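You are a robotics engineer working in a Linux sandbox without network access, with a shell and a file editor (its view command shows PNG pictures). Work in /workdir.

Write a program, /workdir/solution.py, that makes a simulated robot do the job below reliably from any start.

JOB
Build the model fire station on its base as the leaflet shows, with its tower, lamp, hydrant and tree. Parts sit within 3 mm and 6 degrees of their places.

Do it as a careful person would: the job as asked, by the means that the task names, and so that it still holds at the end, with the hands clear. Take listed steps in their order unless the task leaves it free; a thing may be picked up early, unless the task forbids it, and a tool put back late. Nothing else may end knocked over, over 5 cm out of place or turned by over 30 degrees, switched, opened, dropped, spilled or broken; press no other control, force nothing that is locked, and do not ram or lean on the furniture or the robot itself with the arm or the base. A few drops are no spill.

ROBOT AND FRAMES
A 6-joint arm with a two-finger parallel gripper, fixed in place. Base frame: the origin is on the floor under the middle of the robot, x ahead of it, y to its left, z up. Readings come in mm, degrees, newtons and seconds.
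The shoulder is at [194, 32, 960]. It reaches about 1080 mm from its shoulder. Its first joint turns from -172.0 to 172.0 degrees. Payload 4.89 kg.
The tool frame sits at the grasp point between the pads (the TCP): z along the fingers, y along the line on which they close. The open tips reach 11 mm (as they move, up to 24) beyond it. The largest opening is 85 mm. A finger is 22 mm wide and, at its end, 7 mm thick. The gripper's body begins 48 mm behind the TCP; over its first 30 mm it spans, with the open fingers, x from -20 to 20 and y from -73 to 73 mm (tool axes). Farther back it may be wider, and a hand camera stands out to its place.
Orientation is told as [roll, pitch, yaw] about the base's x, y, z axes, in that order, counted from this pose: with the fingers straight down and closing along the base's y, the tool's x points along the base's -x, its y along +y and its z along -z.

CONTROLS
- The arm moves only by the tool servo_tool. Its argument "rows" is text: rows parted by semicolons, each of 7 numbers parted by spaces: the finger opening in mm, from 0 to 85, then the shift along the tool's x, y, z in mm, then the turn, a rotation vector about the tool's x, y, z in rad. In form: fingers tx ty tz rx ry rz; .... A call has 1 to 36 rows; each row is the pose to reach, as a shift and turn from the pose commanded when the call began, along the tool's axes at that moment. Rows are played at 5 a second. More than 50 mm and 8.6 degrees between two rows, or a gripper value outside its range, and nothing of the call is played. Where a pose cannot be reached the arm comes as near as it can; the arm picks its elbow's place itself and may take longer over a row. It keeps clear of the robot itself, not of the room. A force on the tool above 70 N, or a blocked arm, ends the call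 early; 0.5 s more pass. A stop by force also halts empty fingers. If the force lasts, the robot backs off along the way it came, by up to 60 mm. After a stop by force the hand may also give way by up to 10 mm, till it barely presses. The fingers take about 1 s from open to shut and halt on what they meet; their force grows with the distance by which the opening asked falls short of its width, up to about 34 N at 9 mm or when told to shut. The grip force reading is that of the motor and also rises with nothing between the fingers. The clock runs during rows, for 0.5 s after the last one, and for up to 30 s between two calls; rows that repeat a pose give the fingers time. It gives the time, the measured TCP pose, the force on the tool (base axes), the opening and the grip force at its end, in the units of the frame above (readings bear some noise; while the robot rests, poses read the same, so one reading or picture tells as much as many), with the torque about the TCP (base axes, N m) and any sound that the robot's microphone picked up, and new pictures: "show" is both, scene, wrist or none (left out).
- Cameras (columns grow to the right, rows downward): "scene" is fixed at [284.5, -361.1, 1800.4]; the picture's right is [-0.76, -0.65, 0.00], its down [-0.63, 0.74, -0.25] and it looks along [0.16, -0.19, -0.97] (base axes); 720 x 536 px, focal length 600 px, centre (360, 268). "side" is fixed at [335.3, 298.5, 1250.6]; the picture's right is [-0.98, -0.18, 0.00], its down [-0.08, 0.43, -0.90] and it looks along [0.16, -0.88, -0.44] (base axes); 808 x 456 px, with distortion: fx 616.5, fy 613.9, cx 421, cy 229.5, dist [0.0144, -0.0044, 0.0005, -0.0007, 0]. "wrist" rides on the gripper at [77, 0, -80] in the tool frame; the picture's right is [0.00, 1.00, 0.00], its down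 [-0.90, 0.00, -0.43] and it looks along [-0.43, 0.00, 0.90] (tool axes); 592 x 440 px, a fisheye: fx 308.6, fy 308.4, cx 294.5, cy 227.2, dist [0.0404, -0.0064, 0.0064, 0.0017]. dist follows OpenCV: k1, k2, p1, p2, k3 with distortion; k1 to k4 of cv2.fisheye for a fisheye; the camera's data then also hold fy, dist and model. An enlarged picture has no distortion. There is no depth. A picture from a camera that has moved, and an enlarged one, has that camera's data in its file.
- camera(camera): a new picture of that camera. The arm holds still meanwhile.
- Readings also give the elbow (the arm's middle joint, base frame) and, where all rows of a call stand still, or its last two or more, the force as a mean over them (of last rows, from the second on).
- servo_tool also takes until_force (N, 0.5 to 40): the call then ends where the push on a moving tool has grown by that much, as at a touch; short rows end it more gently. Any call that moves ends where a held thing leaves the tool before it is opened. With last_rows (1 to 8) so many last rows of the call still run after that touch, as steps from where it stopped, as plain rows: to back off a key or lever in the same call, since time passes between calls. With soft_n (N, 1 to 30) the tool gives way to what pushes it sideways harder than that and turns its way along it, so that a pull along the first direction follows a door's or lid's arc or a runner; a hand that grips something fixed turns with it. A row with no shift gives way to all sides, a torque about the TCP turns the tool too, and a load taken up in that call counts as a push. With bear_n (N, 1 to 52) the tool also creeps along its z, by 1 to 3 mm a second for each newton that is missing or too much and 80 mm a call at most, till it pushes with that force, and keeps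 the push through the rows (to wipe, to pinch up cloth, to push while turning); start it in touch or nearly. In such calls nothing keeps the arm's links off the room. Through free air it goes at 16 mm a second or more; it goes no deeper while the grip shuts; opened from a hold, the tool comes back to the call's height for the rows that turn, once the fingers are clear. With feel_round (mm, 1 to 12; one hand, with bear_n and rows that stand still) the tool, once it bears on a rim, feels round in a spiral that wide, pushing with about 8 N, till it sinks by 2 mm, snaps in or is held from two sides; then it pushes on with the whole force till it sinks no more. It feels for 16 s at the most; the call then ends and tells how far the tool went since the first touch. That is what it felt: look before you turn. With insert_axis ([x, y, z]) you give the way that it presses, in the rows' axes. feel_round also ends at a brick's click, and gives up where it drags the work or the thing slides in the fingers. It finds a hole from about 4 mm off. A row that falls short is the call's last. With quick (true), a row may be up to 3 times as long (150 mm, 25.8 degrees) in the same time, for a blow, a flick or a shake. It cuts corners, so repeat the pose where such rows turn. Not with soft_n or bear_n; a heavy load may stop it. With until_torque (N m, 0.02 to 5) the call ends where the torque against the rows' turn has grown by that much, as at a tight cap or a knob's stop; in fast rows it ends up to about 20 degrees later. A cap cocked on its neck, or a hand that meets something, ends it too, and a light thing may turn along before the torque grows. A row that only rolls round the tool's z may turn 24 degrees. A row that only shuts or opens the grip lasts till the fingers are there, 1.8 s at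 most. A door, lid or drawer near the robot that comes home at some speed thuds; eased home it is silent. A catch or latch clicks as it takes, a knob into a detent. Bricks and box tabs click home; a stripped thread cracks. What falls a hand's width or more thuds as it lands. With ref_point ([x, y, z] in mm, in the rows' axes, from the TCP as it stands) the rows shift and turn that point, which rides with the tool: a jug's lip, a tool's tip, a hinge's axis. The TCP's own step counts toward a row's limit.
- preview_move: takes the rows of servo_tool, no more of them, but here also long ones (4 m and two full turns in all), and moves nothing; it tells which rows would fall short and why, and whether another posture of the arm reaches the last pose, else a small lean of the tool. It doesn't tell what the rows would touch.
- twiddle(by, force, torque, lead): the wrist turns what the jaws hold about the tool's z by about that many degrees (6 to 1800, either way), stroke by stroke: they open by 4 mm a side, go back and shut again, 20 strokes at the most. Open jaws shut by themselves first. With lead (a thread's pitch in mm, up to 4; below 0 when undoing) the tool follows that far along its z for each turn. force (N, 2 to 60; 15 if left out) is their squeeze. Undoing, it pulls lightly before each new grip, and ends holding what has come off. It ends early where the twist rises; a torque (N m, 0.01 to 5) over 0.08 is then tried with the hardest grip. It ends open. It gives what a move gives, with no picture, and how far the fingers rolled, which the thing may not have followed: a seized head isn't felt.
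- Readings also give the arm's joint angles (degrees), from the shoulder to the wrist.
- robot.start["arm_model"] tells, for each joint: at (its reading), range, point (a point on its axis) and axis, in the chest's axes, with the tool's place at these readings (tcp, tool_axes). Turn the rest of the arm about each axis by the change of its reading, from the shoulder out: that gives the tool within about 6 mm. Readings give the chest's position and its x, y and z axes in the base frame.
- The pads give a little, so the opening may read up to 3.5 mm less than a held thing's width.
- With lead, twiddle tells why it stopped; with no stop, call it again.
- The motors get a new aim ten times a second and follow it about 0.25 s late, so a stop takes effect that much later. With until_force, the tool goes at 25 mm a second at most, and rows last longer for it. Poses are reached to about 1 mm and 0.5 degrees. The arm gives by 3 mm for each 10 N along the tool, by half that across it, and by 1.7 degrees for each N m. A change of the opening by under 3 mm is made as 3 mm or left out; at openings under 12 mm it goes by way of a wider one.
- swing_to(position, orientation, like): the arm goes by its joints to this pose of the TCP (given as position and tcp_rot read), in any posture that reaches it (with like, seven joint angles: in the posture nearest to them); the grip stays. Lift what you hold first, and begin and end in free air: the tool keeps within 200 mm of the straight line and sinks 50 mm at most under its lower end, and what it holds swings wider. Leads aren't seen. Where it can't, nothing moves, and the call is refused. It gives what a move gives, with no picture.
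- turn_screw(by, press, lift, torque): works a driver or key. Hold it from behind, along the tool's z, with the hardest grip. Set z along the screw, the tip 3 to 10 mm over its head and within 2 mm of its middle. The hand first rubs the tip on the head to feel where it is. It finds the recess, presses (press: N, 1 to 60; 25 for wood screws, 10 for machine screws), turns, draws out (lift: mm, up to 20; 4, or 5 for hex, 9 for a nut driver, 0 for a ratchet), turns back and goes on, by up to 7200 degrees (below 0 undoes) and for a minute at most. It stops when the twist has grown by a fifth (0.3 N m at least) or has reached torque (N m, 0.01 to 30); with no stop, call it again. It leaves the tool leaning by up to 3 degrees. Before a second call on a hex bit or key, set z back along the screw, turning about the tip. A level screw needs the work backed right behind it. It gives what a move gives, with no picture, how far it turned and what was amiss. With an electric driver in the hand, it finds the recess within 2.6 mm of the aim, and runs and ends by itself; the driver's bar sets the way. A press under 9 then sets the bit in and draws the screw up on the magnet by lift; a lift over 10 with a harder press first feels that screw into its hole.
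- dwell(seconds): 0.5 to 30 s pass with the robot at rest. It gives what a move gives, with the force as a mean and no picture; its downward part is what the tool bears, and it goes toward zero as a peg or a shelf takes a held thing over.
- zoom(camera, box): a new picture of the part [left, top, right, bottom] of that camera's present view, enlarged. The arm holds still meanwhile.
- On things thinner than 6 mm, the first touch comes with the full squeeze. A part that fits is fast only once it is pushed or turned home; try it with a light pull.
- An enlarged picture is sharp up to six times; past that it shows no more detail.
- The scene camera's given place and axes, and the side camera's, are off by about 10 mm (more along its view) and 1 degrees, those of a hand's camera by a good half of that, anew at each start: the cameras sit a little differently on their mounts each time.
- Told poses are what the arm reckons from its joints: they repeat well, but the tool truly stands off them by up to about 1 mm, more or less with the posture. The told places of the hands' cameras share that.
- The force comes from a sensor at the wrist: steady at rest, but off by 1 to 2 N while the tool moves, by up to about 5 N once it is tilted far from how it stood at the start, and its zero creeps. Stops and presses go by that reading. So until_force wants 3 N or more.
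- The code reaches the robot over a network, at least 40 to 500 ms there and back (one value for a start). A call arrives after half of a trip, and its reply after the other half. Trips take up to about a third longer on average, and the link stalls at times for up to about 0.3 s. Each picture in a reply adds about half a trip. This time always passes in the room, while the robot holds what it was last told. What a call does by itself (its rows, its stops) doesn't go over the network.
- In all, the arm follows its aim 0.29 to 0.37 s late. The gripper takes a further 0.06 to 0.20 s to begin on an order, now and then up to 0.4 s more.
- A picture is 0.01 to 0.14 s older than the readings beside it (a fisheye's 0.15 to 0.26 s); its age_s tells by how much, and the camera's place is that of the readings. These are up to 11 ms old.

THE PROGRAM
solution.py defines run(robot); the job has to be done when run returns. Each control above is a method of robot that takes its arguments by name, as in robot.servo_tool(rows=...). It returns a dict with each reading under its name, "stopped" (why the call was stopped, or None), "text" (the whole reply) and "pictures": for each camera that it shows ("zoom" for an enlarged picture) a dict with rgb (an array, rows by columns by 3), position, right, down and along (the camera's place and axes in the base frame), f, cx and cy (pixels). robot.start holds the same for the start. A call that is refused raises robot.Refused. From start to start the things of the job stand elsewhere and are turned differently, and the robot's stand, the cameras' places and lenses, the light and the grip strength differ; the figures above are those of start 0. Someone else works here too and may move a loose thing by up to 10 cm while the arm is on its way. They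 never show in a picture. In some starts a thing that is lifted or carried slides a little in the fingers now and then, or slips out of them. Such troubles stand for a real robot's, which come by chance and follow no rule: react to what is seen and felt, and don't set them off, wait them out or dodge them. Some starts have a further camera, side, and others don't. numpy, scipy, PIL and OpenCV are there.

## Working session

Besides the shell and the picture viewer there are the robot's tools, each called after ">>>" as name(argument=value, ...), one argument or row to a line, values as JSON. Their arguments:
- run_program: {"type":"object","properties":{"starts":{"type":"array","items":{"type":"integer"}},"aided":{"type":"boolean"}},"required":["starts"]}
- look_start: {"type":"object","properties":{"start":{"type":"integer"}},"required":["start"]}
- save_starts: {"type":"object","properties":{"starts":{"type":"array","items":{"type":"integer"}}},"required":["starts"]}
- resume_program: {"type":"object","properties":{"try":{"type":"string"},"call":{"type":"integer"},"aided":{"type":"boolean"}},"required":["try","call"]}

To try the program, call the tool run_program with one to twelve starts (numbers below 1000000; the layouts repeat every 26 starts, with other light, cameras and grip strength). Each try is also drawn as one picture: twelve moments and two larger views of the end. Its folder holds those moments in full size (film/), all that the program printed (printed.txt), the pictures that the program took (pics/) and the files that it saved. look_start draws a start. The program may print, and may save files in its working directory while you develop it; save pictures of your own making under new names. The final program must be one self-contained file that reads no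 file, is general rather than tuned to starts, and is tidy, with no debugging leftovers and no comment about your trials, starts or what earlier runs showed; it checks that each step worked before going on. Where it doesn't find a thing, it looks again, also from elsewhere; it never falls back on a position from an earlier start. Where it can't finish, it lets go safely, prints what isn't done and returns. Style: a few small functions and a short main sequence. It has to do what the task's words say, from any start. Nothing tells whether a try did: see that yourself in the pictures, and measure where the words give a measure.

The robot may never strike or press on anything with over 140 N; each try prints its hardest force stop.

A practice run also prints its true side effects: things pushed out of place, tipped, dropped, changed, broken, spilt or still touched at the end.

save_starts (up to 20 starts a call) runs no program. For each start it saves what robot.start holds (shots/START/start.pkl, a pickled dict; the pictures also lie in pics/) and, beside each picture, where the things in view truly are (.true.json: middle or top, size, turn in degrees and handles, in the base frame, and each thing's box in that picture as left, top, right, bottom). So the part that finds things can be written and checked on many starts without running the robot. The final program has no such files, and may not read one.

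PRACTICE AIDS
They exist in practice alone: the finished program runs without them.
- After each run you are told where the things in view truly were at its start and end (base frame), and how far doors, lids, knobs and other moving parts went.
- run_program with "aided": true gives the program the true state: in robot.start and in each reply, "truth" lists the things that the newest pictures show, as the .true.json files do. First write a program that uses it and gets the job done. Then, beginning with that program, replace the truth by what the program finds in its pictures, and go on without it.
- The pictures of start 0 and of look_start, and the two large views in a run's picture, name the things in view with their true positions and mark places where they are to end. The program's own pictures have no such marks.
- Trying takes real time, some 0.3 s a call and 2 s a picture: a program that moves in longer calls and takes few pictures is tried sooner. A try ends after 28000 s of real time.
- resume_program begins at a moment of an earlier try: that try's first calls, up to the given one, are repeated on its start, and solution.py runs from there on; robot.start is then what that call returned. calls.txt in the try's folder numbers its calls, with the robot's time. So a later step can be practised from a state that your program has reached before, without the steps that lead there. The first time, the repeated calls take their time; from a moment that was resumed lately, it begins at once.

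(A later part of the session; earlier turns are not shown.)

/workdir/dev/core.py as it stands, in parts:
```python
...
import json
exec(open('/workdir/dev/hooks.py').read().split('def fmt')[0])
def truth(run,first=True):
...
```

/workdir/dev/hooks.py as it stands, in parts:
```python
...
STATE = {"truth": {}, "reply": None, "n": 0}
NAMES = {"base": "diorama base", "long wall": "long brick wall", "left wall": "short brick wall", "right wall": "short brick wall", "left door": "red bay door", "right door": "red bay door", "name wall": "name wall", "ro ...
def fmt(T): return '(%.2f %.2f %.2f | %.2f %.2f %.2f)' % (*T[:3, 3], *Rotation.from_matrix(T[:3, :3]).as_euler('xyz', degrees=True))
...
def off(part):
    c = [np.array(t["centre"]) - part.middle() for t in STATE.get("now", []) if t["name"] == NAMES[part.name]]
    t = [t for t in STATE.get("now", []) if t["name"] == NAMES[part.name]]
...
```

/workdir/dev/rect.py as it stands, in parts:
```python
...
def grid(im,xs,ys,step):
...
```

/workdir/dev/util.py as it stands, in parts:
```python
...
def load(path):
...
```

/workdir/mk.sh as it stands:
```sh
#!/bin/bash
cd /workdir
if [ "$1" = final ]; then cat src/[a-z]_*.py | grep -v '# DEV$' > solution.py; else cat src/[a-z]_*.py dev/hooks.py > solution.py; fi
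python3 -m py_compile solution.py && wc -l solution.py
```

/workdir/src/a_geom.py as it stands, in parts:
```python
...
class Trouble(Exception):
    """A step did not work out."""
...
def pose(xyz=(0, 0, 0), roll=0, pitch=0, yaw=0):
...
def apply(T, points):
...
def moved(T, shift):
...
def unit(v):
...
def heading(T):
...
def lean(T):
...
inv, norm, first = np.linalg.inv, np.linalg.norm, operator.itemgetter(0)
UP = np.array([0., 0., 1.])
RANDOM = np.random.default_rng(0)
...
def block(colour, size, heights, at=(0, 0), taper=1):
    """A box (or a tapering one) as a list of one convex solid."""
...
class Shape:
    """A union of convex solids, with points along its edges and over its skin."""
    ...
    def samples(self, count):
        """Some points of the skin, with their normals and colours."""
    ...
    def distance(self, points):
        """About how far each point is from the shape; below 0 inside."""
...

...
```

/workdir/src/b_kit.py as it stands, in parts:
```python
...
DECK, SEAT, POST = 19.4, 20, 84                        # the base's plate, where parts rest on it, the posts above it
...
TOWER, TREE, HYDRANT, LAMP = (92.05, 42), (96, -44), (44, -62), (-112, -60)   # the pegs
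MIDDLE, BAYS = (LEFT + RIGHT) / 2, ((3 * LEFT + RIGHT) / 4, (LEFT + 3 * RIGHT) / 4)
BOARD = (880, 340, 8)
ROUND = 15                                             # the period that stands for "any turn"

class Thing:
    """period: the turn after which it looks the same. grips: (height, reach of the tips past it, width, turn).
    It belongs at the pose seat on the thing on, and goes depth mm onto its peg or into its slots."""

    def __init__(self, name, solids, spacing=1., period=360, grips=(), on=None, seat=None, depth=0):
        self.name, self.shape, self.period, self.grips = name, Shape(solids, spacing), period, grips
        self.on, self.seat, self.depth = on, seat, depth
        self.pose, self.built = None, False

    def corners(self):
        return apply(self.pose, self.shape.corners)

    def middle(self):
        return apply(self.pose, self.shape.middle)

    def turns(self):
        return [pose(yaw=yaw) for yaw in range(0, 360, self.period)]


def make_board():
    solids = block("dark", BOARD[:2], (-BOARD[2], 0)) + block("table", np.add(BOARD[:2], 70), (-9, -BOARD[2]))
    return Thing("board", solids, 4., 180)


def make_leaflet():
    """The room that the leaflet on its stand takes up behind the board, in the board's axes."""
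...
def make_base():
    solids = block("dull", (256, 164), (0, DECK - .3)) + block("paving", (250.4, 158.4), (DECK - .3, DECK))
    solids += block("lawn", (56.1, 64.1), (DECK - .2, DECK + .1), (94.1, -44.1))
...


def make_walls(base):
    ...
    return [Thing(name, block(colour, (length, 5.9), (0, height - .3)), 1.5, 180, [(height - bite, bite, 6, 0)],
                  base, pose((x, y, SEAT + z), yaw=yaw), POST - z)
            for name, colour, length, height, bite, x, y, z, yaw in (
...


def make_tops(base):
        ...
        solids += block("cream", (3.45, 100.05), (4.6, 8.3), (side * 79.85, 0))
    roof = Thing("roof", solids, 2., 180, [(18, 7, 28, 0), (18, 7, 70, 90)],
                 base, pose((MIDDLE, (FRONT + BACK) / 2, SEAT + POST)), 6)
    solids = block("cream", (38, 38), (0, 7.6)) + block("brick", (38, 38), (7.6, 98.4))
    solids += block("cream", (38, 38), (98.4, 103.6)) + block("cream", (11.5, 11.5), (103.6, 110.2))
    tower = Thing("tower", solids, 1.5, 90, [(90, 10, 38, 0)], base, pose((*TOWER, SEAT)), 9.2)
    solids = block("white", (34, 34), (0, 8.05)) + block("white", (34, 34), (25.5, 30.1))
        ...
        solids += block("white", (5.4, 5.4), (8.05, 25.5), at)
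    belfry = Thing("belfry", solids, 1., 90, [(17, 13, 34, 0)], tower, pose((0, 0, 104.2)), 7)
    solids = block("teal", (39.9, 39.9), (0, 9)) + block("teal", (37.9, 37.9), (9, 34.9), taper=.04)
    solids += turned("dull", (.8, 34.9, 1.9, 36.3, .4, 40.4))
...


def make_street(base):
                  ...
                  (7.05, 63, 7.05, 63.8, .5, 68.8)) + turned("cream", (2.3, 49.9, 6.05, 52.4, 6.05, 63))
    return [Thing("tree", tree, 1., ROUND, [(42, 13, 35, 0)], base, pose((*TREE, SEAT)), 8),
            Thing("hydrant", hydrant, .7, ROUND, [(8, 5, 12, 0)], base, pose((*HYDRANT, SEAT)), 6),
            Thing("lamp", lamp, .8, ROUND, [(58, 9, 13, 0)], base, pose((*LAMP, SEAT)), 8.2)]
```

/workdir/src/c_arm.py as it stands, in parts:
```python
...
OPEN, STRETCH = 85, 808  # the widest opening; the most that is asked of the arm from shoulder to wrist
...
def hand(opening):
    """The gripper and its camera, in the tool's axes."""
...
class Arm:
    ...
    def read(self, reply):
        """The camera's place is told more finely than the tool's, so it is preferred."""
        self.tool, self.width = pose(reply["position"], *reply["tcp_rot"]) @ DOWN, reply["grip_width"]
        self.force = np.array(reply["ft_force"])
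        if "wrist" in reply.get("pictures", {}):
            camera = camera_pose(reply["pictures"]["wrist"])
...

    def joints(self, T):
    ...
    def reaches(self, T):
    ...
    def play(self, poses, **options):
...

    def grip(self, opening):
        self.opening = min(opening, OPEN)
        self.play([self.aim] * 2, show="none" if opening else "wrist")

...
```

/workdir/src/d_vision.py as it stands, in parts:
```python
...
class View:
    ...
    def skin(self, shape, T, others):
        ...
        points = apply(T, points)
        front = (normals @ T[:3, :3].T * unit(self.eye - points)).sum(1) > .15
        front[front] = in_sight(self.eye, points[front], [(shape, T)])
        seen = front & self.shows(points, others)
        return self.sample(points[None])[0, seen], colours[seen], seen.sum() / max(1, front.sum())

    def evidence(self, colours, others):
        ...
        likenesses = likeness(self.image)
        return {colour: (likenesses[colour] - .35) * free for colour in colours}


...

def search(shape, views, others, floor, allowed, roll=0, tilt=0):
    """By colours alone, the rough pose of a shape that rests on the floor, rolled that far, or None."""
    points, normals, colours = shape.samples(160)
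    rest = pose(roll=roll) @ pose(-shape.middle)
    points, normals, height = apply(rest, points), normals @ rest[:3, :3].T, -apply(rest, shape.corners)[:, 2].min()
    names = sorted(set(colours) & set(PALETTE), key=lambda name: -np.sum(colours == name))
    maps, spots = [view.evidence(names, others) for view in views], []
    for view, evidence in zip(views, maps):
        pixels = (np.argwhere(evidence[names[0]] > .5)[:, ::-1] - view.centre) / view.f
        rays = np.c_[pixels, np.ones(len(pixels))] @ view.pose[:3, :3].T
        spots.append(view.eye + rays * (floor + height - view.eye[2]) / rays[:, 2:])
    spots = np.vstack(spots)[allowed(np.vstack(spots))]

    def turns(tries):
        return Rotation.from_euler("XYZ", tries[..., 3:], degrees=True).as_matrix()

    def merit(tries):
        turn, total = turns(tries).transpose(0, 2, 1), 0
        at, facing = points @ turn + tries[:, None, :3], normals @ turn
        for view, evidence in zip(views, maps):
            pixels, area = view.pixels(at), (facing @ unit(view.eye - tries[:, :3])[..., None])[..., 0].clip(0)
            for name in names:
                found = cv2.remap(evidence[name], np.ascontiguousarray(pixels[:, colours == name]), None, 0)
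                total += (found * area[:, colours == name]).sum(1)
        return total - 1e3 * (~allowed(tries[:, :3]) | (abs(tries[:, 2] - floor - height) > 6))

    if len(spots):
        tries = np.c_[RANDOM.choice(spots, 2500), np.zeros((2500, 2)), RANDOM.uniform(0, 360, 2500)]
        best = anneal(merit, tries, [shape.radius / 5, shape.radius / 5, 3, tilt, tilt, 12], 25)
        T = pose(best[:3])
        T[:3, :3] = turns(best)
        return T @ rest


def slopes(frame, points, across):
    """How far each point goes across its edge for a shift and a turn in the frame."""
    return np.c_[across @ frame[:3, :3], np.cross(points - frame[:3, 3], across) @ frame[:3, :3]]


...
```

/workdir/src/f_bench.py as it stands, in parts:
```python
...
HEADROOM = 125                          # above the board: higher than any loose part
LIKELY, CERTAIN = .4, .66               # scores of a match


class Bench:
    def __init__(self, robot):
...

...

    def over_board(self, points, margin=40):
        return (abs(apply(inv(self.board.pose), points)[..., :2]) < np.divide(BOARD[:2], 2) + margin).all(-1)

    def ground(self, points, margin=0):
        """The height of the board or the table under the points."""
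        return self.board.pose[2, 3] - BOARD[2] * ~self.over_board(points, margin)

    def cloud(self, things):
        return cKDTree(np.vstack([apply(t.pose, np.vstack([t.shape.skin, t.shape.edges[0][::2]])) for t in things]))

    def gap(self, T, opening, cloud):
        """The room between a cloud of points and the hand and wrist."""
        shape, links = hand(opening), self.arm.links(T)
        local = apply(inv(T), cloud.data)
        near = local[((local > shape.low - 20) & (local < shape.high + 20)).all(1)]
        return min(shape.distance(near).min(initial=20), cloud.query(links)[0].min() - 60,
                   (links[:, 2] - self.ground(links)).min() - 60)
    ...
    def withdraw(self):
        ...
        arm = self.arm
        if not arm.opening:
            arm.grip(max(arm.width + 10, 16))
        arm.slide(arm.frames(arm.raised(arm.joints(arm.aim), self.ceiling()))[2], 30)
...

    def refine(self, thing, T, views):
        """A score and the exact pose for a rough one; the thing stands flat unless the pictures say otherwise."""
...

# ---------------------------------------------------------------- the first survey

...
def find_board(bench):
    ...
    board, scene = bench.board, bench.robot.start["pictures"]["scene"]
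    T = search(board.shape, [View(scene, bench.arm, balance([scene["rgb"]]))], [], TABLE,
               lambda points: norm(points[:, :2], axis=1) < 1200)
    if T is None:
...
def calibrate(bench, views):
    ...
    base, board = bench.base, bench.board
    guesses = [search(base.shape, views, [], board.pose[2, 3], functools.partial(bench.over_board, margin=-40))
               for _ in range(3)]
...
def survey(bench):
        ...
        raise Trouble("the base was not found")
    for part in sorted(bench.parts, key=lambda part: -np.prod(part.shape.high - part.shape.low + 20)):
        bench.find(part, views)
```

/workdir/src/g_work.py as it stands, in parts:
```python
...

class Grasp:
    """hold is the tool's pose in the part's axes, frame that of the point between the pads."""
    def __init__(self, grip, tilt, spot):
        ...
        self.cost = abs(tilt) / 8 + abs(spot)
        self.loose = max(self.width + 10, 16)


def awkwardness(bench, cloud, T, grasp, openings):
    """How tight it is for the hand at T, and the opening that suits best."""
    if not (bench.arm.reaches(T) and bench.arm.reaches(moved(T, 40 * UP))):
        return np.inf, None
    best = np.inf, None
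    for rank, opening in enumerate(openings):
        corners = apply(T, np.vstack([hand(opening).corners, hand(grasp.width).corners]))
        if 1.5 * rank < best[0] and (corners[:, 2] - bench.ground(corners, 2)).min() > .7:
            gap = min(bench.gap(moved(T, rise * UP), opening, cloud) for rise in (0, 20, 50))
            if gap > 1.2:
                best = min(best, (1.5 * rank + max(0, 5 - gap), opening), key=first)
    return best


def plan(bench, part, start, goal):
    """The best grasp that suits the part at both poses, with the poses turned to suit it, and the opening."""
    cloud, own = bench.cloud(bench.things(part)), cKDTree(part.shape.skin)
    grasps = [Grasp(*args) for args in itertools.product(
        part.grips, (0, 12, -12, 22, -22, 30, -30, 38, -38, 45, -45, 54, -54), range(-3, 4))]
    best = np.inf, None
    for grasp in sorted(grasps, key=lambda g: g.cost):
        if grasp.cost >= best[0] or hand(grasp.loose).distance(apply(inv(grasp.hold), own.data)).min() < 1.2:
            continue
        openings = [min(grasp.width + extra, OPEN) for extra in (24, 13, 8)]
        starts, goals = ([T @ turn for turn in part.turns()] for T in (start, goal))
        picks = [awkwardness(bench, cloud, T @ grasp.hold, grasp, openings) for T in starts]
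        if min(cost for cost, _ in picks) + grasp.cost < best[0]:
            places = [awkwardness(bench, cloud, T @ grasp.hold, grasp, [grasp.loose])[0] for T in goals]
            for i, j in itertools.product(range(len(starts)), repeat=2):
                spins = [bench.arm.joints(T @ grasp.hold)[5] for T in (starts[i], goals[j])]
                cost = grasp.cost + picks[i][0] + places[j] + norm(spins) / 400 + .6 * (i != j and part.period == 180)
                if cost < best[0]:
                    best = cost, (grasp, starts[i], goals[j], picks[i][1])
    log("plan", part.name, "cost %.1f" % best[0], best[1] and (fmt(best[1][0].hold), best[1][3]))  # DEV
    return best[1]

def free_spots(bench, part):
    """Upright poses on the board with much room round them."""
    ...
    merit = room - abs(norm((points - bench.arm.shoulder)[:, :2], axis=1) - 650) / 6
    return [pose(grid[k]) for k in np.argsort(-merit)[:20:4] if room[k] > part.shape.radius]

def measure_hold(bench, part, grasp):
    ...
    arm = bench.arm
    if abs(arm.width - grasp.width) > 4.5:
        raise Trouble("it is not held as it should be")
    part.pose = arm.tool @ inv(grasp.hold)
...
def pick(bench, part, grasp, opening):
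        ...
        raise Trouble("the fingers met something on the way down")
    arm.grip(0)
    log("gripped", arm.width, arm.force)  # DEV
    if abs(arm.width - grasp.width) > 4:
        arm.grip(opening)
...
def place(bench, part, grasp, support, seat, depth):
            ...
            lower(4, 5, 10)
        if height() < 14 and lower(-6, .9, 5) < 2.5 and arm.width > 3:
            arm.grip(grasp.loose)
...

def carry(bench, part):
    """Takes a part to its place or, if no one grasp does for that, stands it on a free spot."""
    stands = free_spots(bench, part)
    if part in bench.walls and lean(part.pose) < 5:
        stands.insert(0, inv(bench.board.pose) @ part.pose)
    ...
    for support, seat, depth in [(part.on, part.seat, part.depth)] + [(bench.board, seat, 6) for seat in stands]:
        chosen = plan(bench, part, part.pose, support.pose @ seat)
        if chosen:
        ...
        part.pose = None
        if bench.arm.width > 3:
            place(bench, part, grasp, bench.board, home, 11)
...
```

View /workdir/dev/v.png

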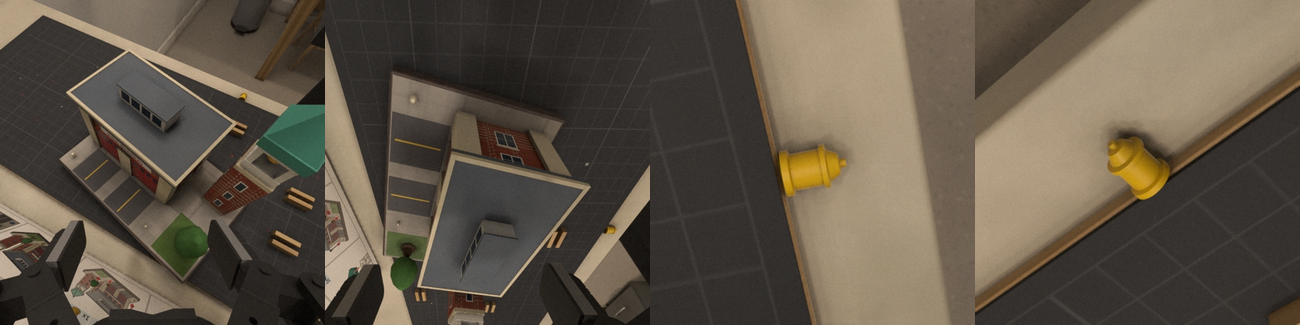

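```bash
cd /workdir; python3 - <<'EOF'
s=open('src/b_kit.py').read()
a=s.index('class Thing'); b=s.index('def make_board')
s=s[:a]+'''class Thing:
    """period: the turn after which it looks the same. grips: (height, reach of the tips past it, width, turn).
    It belongs at the pose seat on the thing on, and goes depth mm onto its peg or into its slots.
    falls: the rolls at which it can lie when it has fallen over."""

    def __init__(self, name, solids, spacing, period=360, grips=(), on=None, seat=None, depth=0, falls=()):
        self.name, self.shape, self.period, self.grips = name, Shape(solids, spacing), period, grips
        self.on, self.seat, self.depth, self.falls = on, seat, depth, falls
        self.pose, self.built = None, False

    def corners(self):
        return apply(self.pose, self.shape.corners)

    def turns(self):
        return [pose(yaw=yaw) for yaw in range(0, 360, self.period)]

    def rested(self, T, floor):
        """The pose nearest T at which it stands or lies level on the floor."""
        rest = min((pose(roll=roll) @ turn for roll in (0, *self.falls) for turn in self.turns()),
                   key=lambda rest: round(lean(T @ inv(rest))))
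        level, middle = pose(yaw=heading(T @ inv(rest))) @ rest @ pose(-self.shape.middle), apply(T, self.shape.middle)
        return moved(level, (*middle[:2], floor(middle) - apply(level, self.shape.corners)[:, 2].min()))


'''+s[b:]
s=s.replace("yaw=yaw), POST - z)","yaw=yaw), POST - z, [90])").replace("SEAT + POST)), 6)","SEAT + POST)), 6, [180])").replace("SEAT)), 9.2)","SEAT)), 9.2, [90])").replace("104.2)), 7)","104.2)), 7, [90, 180])")
s=s.replace('''    return [roof, tower, belfry, Thing("spire", solids, 1., 90, [(6.2, 4.2, 40, 0)], belfry, pose((0, 0, 30.5)), 7)]''','''    spire = Thing("spire", solids, 1., 90, [(6.2, 4.2, 40, 0)], belfry, pose((0, 0, 30.5)), 7, [122])
    return [roof, tower, belfry, spire]''')
s=s.replace("[(42, 13, 35, 0)], base, pose((*TREE, SEAT)), 8)","[(42, 13, 34.3, 0)], base, pose((*TREE, SEAT)), 8, [79])").replace("[(8, 5, 12, 0)], base, pose((*HYDRANT, SEAT)), 6)","[(10, 7, 12, 0)], base, pose((*HYDRANT, SEAT)), 6, [91])").replace("SEAT)), 8.2)","SEAT)), 8.2, [91])")
s=s.replace("(18, 7, 70, 90)","(18, 7, 69.5, 90)")
open('src/b_kit.py','w').write(s)

s=open('src/d_vision.py').read()
a=s.index('def search('); b=s.index('def slopes')
s=s[:a]+'''def search(shape, views, others, floor, allowed, roll=0, tilt=0):
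    """By colours alone, the rough pose of a shape that rests on the floor, rolled that far, or None."""
    points, normals, colours = shape.samples(160)
    rest = pose(roll=roll) @ pose(-shape.middle)
    points, normals, height = apply(rest, points), normals @ rest[:3, :3].T, -apply(rest, shape.corners)[:, 2].min()
    names = sorted(sorted(set(colours) & set(PALETTE)), key=lambda name: -np.sum(colours == name))
    maps, spots = [view.evidence(names, others) for view in views], []
    for view, evidence in zip(views, maps):
        pixels = (np.argwhere(evidence[names[0]] > .4)[:, ::-1] - view.centre) / view.f
        rays = np.c_[pixels, np.ones(len(pixels))] @ view.pose[:3, :3].T
        spots.append(view.eye + rays * (floor(view.eye) + height - view.eye[2]) / rays[:, 2:])
    spots = np.vstack(spots)[allowed(np.vstack(spots))]

    def unpack(tries):
        """A try is x, y, the rise above the floor and three angles."""
        return (tries[..., :3] + UP * (floor(tries[..., :3]) + height)[..., None],
                Rotation.from_euler("XYZ", tries[..., 3:], degrees=True).as_matrix())

    def merit(tries):
        (middles, turns), total = unpack(tries), 0
        at, facing = points @ turns.transpose(0, 2, 1) + middles[:, None], normals @ turns.transpose(0, 2, 1)
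        for view, evidence in zip(views, maps):
            pixels, area = view.pixels(at), (facing @ unit(view.eye - middles)[..., None])[..., 0].clip(0)
            for name in names:
                found = cv2.remap(evidence[name], np.ascontiguousarray(pixels[:, colours == name]), None, 0)
                total += (found * area[:, colours == name]).sum(1)
        return total - 1e3 * (~allowed(middles) | (abs(tries[:, 2]) > tilt))

    if len(spots):
        tries = np.c_[RANDOM.choice(spots, 2500)[:, :2], np.zeros((2500, 3)), RANDOM.uniform(0, 360, 2500)]
        T = np.eye(4)
        T[:3, 3], T[:3, :3] = unpack(anneal(merit, tries, [shape.radius / 5] * 2 + [tilt / 2, tilt, tilt, 12], 25))
        return T @ rest


'''+s[b:]
s=s.replace("(likenesses[colour] - .35) * free","(likenesses[colour] - .45) * free")
s=s.replace("        seen = front & self.shows(points, others)\n","        seen = front & self.shows(points, others)\n").replace("unit(self.eye - points)).sum(1) > .15\n","unit(self.eye - points)).sum(1) * (colours != \"dull\") > .15\n")
open('src/d_vision.py','w').write(s)

s=open('src/f_bench.py').read()
a=s.index('    def over_board'); b=s.index('    def cloud')
s=s[:a]+'''    def ground(self, points, margin=0):
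        """The height of the board or the table under the points."""
        return self.board.pose[2, 3] - BOARD[2] * ~over(self.board, BOARD, points, margin)

    def floor(self, points):
        """The same, with the base's plate."""
        return np.where(over(self.base, PLATE, points), self.base.pose[2, 3] + SEAT, self.ground(points))

'''+s[b:]
s=s.replace('''class Bench:''','''def over(thing, size, points, margin=0):
    return (abs(apply(inv(thing.pose), points)[..., :2]) < np.divide(size[:2], 2) + margin).all(-1)


class Bench:''')
a=s.index('    def refine'); b=s.index('# ---------------------------------------------------------------- the first')
s=s[:a]+'''    def refine(self, thing, T, views, floor):
        """A score and the exact pose for a rough one; the thing rests level unless the pictures say otherwise."""
        shape, others = thing.shape, self.things(thing)

        def scored(start, doubt, reach):
            T, quality = fit(shape, start, views, others, doubt, reach, inv(start) @ pose(apply(start, shape.middle)))
            corners = apply(T, shape.corners)
            sunk = (self.ground(corners, -4) - corners[:, 2]).max() > 3
            return quality * colour_match(shape, T, views, others)[0] * (not sunk), T

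        tilt = 8 if shape.radius < SMALL else 2
        score, T = scored(T, spread(5, 5, 4, tilt, tilt, 10), 8)
        return max((score - .08, T), scored(thing.rested(T, floor), spread(5, 5, .2, 0, 0, 5), 6), key=first)

    def find(self, thing, views, least=LIKELY):
        """Searches the views for a thing, upright or fallen. Notes its pose if it is there."""
        shape, others, best, wrong = thing.shape, self.things(thing), (least, None), []
        floor = self.ground if thing is self.base else self.floor

        def allowed(points):
            return over(self.board, BOARD, points, 70) & np.all([norm(points - w, axis=1) > shape.radius for w in wrong], 0)

        for roll in (None, 0, *thing.falls, 0, 0, *thing.falls, 0):
            T = thing.pose if roll is None else search(shape, views, others, floor, allowed, roll, 7 * (shape.radius < SMALL))
            if T is not None:
                score, T = self.refine(thing, T, views, floor)
                best = max(best, (score, T), key=first)
                if score > CERTAIN:
                    break
                if roll == 0 and colour_match(shape, T, views, others)[0] < .75:
                    wrong.append(apply(T, shape.middle))
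        if best[1] is not None:
            self.put(thing, best[1])
        log("find", thing.name, len(views), "%.2f" % best[0], best[1] is not None and (fmt(thing.pose), off(thing)))  # DEV
        return best[1] is not None

    def locate(self, thing):
        """Measures where a thing is; if it is not where it was, the whole board is searched."""
        for slant in (5, 20, 30):
            if thing.pose is not None and self.find(thing, self.inspect(thing)):
                return
            self.find(thing, self.overview(slant))
        raise Trouble(f"the {thing.name} was not found")


'''+s[b:]
s=s.replace("LIKELY, CERTAIN = .4, .66               # scores of a match","SMALL = 37.5                            # the radius of parts that may lean on the board's edge\nLIKELY, CERTAIN = .4, .66               # scores of a match")
s=s.replace("[], TABLE,\n","[], lambda points: np.array(TABLE),\n")
s=s.replace("[], board.pose[2, 3], functools.partial(bench.over_board, margin=-40))","[], bench.ground, lambda points: over(board, BOARD, points))")
s=s.replace('''    for part in sorted(bench.parts, key=lambda part: -np.prod(part.shape.high - part.shape.low + 20)):
        bench.find(part, views)
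''','''    by_size = sorted(bench.parts, key=lambda part: -np.prod(part.shape.high - part.shape.low + 20))
    for least, part in itertools.product((CERTAIN, LIKELY), by_size):
        if part.pose is None:
            bench.find(part, views, least)
''')
open('src/f_bench.py','w').write(s)
s=open('src/b_kit.py').read()
s=s.replace("BOARD = (880, 340, 8)","BOARD, PLATE = (880, 340, 8), (256, 164)").replace('block("dull", (256, 164)','block("dull", PLATE')
open('src/b_kit.py','w').write(s)

s=open('src/c_arm.py').read()
s=s.replace('''        self.force = np.array(reply["ft_force"])
''','''        self.holding = reply["grasp_force"] > 7
        self.force = np.array(reply["ft_force"])  # DEV
''').replace('''    def grip(self, opening):
        self.opening = min(opening, OPEN)
        self.play([self.aim] * 2, show="none" if opening else "wrist")''','''    def grip(self, opening, **options):
        self.opening = min(opening, OPEN)
        self.play([self.aim] * 3, **options)''')
open('src/c_arm.py','w').write(s)
s=open('src/f_bench.py').read()
s=s.replace("        if not arm.opening:\n","        if arm.holding:\n")
open('src/f_bench.py','w').write(s)

s=open('src/g_work.py').read()
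s=s.replace('''    arm.grip(0)
    log("gripped", arm.width, arm.force)  # DEV
    if abs(arm.width - grasp.width) > 4:''','''    arm.grip(grasp.width + 4)
    arm.grip(grasp.width - SQUEEZE, show="wrist")
    log("gripped", arm.width, arm.force, STATE["reply"]["grasp_force"])  # DEV
    if not arm.holding or arm.width > grasp.width + 3:''').replace("    if abs(arm.width - grasp.width) > 4.5:\n        raise Trouble(\"it is not held as it should be\")","    if not arm.holding:\n        raise Trouble(\"it slipped out of the fingers\")").replace("and arm.width > 3:","and arm.holding:").replace("if bench.arm.width > 3:","if bench.arm.holding:")
s=s.replace('''class Grasp:''','''SQUEEZE = 2.4   # the fingers are sent this far under a part's width: their lightest firm grip, as the parts are brittle


class Grasp:''')
s=s.replace("return [pose(grid[k]) for k in np.argsort(-merit)[:20:4] if room[k] > part.shape.radius]","return [pose(grid[k] + rise * UP) for rise in (0, 6) for k in np.argsort(-merit)[:20:4] if room[k] > part.shape.radius]")
s=s.replace('''                carry(bench, part)
                measure(bench, part, spread(1, 1, .5, .5, .5, 2))
''','''                carry(bench, part)
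            if in_place(part):
                measure(bench, part, spread(1, 1, .5, .5, .5, 2))
''')
open('src/g_work.py','w').write(s)
s=open('dev/hooks.py').read()
s=s.replace("part.middle()","apply(part.pose, part.shape.middle)")
open('dev/hooks.py','w').write(s)
EOF
cat > dev/t9.py <<'EOF'
# offline planning over all layouts
from core import *
def log(*a): global LAST; LAST=a
NAMES_=NAMES
for s in map(int,sys.argv[1:]):
    d=pickle.load(open(f'../shots/{s}/start.pkl','rb'))
    tr=list({(t['name'],tuple(t['centre'])):t for f in glob.glob(f'../shots/{s}/pics/*.true.json') for t in json.load(open(f))['things']}.values())
    b=Bench(NS(start=d)); w=[t for t in tr if t['name']=='long brick wall'][0]
    b.board.pose=b.fixtures[0].pose=pose([*w['centre'][:2],747.8],yaw=w['yaw'])@pose((245,-130,0))
    for p in [b.base]+b.parts:
        c=[t for t in tr if t['name']==NAMES[p.name]]
        if not c: print('missing',p.name); continue
        t=c[0]; tr.remove(t); p.pose=pose((*t['centre'][:2],t['foot_top_z'][0]-.2),yaw=t['yaw'])
        if t['tilt']>60: p.pose=p.rested(pose((417,-293,745),90,0,-91),b.ground)
        elif t['tilt']>3:
            m=p.shape.middle-(3*UP if p.name=='spire' else 0); p.pose=pose(t['centre'],pitch=-t['tilt'])@pose(yaw=t['yaw'])@pose(-m)
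    out=[]; t0=time.time()
    for p in b.parts:
        if p.pose is not None:
            t1=time.time(); c=plan(b,p,p.pose,p.on.pose@p.seat); cost=float(LAST[2].split()[1])
            if cost>5: out.append((p.name,cost,LAST[3] and (LAST[3][0].split('|')[1].split()[1],LAST[3][1]),'%.0fs'%(time.time()-t1)))
            if not c:
                for seat in free_spots(b,p):
                    c=plan(b,p,p.pose,b.board.pose@seat)
                    if c: out.append(('via',seat[:3,3],LAST[2:])); break
        p.pose=p.on.pose@p.seat
    print(s,'%.0fs'%(time.time()-t0),out,flush=True)
EOF
./mk.sh; cd dev; export OMP_NUM_THREADS=1; (python3 t9.py 0 1 2 3 4 5 6 7 8 9 10 11 12 > /tmp/a.txt 2>&1 & python3 t9.py 13 14 15 16 17 18 19 20 21 22 23 24 25 > /tmp/b.txt 2>&1; wait); cat /tmp/a.txt /tmp/b.txt
```

```text
1103 solution.py
Traceback (most recent call last):
  File "/workdir/dev/t9.py", line 20, in <module>
    t1=time.time(); c=plan(b,p,p.pose,p.on.pose@p.seat); cost=float(LAST[2].split()[1])
                      ~~~~^^^^^^^^^^^^^^^^^^^^^^^^^^^^^
  File "sol", line 906, in plan
NameError: name 'log' is not defined
Traceback (most recent call last):
  File "/workdir/dev/t9.py", line 20, in <module>
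    t1=time.time(); c=plan(b,p,p.pose,p.on.pose@p.seat); cost=float(LAST[2].split()[1])
                      ~~~~^^^^^^^^^^^^^^^^^^^^^^^^^^^^^
  File "sol", line 906, in plan
NameError: name 'log' is not defined
```

```bash
cd /workdir/dev; cat >> core.py <<'EOF'
LOG=[]; VERBOSE=[False]
def log(*a):
    LOG.append(a)
    if VERBOSE[0]: print(*a)
def off(p): return ''
def shot(*a): pass
EOF
sed -i '/^def log/d; s/LAST/LOG[-1]/g' t9.py; export OMP_NUM_THREADS=1; (timeout 550 python3 t9.py 0 1 2 3 4 5 6 7 8 9 10 11 12 > /tmp/a.txt 2>&1 & timeout 550 python3 t9.py 13 14 15 16 17 18 19 20 21 22 23 24 25 > /tmp/b.txt 2>&1; wait); cat /tmp/a.txt /tmp/b.txt
```

```text
0 49s [('roof', 5.1, ('-30.00', 85), '0s'), ('hydrant', 6.5, ('22.00', 36), '45s')]
1 32s [('roof', 5.1, ('30.00', 52), '0s'), ('hydrant', 6.6, ('22.00', 36), '29s')]
2 40s [('hydrant', 6.5, ('22.00', 36), '37s')]
3 28s [('roof', 5.1, ('30.00', 52), '0s'), ('hydrant', 6.6, ('22.00', 36), '25s')]
4 33s [('hydrant', 6.6, ('22.00', 36), '30s')]
5 81s [('name wall', 7.6, ('-45.00', 30), '6s'), ('roof', 5.9, ('38.00', 85), '0s'), ('hydrant', 6.5, ('22.00', 36), '72s')]
6 28s [('hydrant', 6.5, ('22.00', 36), '25s')]
7 41s [('hydrant', 6.5, ('22.00', 36), '39s')]
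8 73s [('roof', 5.9, ('38.00', 85), '0s'), ('hydrant', 6.5, ('22.00', 36), '70s')]
13 52s [('hydrant', 6.5, ('22.00', 36), '49s')]
14 39s [('hydrant', 6.5, ('22.00', 36), '37s')]
15 25s [('hydrant', 6.5, ('22.00', 36), '23s')]
16 9s [('hydrant', inf, None, '3s'), ('via', array([-390.,  120.,    6.]), ('cost 8.0', ('(-18.53 0.00 21.54 | 180.00 38.00 180.00)', 36)))]
17 11s [('hydrant', 6.7, ('22.00', 36), '9s')]
18 80s [('hydrant', 6.7, ('-22.00', 36), '77s')]
19 86s [('roof', 7.1, ('-38.00', 52), '0s'), ('hydrant', 6.6, ('22.00', 36), '83s')]
20 66s [('hydrant', 6.5, ('22.00', 36), '63s')]
21 72s [('hydrant', 6.7, ('-22.00', 36), '69s')]
22 59s [('roof', 12.2, ('-45.00', 85), '1s'), ('spire', 5.8, ('22.00', 64), '0s'), ('hydrant', 6.5, ('22.00', 36), '56s')]
23 43s [('hydrant', 6.5, ('22.00', 36), '40s')]
```

```bash
cd /workdir; python3 - <<'EOF'
s=open('src/g_work.py').read()
a=s.index('def awkwardness'); b=s.index('def free_spots')
s=s[:a]+'''def awkwardness(bench, cloud, T, grasp, openings):
    """How tight it is for the hand to come down to T, and the opening that suits best."""
    best = np.inf, None
    if bench.arm.reaches(T) and bench.arm.reaches(moved(T, 40 * UP)):
        for rank, opening in enumerate(openings):
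            corners = apply(T, np.vstack([hand(opening).corners, hand(grasp.width).corners]))
            if 1.5 * rank < best[0] and (corners[:, 2] - bench.ground(corners, 2)).min() > .7:
                gaps = (bench.gap(moved(T, rise * UP), opening, cloud) for rise in (0, 20, 45, 75))
                gaps = list(itertools.takewhile(lambda gap: gap > 1.2, gaps))
                if len(gaps) == 4:
                    best = min(best, (1.5 * rank + max(0, 5 - min(gaps)), opening), key=first)
    return best[0] + abs(bench.arm.joints(T)[5]) / 400, best[1]


def plan(bench, part, goal):
    """The best grasp that suits the part both where it is and at the goal, the two poses as turned to suit it,
    and the opening to come down with; or None."""
    cloud, best = bench.cloud(bench.things(part)), (np.inf, None)
    starts, goals = ([T @ turn for turn in part.turns()] for T in (part.pose, goal))
    grasps = [Grasp(*args) for args in itertools.product(
        part.grips, (0, 12, -12, 22, -22, 30, -30, 38, -38, 45, -45, 54, -54), range(-3, 4))]
    for grasp in sorted(grasps, key=lambda grasp: grasp.cost):
        if grasp.cost < best[0] and hand(grasp.loose).distance(apply(inv(grasp.hold), part.shape.skin)).min() > 1.2:
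            cost, end = min(((grasp.cost + awkwardness(bench, cloud, T @ grasp.hold, grasp, [grasp.loose])[0], T)
                             for T in goals), key=first)
            for start in starts:
                if cost + .1 < best[0]:
                    more, opening = awkwardness(bench, cloud, start @ grasp.hold, grasp, grasp.openings)
                    best = min(best, (cost + more, (grasp, start, end, opening)), key=first)
    log("plan", part.name, "cost %.1f" % best[0], best[1] and (fmt(best[1][0].hold), best[1][3]))  # DEV
    return best[1]


'''+s[b:]
s=s.replace("        self.loose = max(self.width + 10, 16)\n","        self.loose, self.openings = self.width + 10, [min(self.width + extra, OPEN) for extra in (24, 13, 8)]\n")
s=s.replace("plan(bench, part, part.pose, support.pose @ seat)","plan(bench, part, support.pose @ seat)")
open('src/g_work.py','w').write(s)
s=open('src/f_bench.py').read()
s=s.replace('''        local = apply(inv(T), cloud.data)
        near = local[((local > shape.low - 20) & (local < shape.high + 20)).all(1)]
''','''        near = cloud.data
        for axis in (2, 0, 1):
            along = near @ T[:3, axis] - T[:3, 3] @ T[:3, axis]
            near = near[(along > shape.low[axis] - 20) & (along < shape.high[axis] + 20)]
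        near = apply(inv(T), near)
''')
open('src/f_bench.py','w').write(s)
EOF
cd dev; sed -i 's/plan(b,p,p.pose,/plan(b,p,/g' t9.py; export OMP_NUM_THREADS=1; python3 -m cProfile -s tottime t9.py 0 2>&1 | head -20
```

```text
0 20s [('hydrant', 6.6, ('22.00', 36), '16s')]
         3027546 function calls (3002521 primitive calls) in 21.245 seconds

   Ordered by: internal time

   ncalls  tottime  percall  cumtime  percall filename:lineno(function)
     2710   11.268    0.004   11.268    0.004 {method 'reduceat' of 'numpy.ufunc' objects}
     2494    3.306    0.001   17.843    0.007 sol:670(gap)
     2710    1.910    0.001   13.368    0.005 sol:130(distance)
     7934    0.480    0.000    1.718    0.000 sol:328(joints)
    21963    0.390    0.000    0.544    0.000 sol:19(pose)
    89341    0.356    0.000    0.356    0.000 {method 'reduce' of 'numpy.ufunc' objects}
    29468    0.323    0.000    0.347    0.000 sol:37(apply)
    34329    0.209    0.000    0.573    0.000 sol:104(edge_points)
     7949    0.195    0.000    0.347    0.000 numeric.py:2373(isclose)
    14678    0.164    0.000    0.325    0.000 _linalg.py:557(inv)
     8418    0.139    0.000    0.188    0.000 _index_tricks_impl.py:344(__getitem__)
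    49020    0.121    0.000    0.204    0.000 _linalg.py:2623(norm)
       13    0.103    0.008    0.146    0.011 sol:667(cloud)
    65/62    0.074    0.001    0.077    0.001 {built-in method _imp.create_dynamic}
```

```bash
cd /workdir; python3 - <<'EOF'
s=open('src/a_geom.py').read()
s=s.replace('''        return np.maximum.reduceat(self.planes[:, :3] @ points.T + self.planes[:, 3:], self.starts).min(0)''','''        points = np.vstack([points.T, np.ones(len(points))])
        return np.min([(planes @ points).max(0) for planes in np.split(self.planes, self.starts[1:])], axis=0)''')
open('src/a_geom.py','w').write(s)
EOF
./mk.sh; cd dev; export OMP_NUM_THREADS=1; (timeout 550 python3 t9.py 0 9 10 11 12 > /tmp/a.txt 2>&1 & timeout 550 python3 t9.py 16 22 24 25 > /tmp/b.txt 2>&1; wait); cat /tmp/a.txt /tmp/b.txt
```

```text
1103 solution.py
0 7s [('hydrant', 6.6, ('22.00', 36), '5s')]
9 27s [('name wall', inf, None, '2s'), ('hydrant', 6.7, ('22.00', 36), '7s')]
10 28s [('name wall', inf, None, '2s'), ('hydrant', 6.6, ('22.00', 36), '5s')]
11 7s [('hydrant', 6.5, ('22.00', 36), '5s')]
12 6s [('hydrant', 6.6, ('22.00', 36), '5s')]
16 43s [('hydrant', inf, None, '6s'), ('via', array([-390.,  120.,    6.]), ('cost 8.0', ('(-18.53 0.00 21.54 | 180.00 38.00 180.00)', 36)))]
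22 9s [('roof', 12.2, ('45.00', 85), '1s'), ('spire', 5.8, ('22.00', 64), '1s'), ('hydrant', 6.6, ('22.00', 36), '6s')]
24 9s [('hydrant', 6.6, ('22.00', 36), '5s')]
25 5s [('hydrant', 6.6, ('22.00', 36), '4s')]
```

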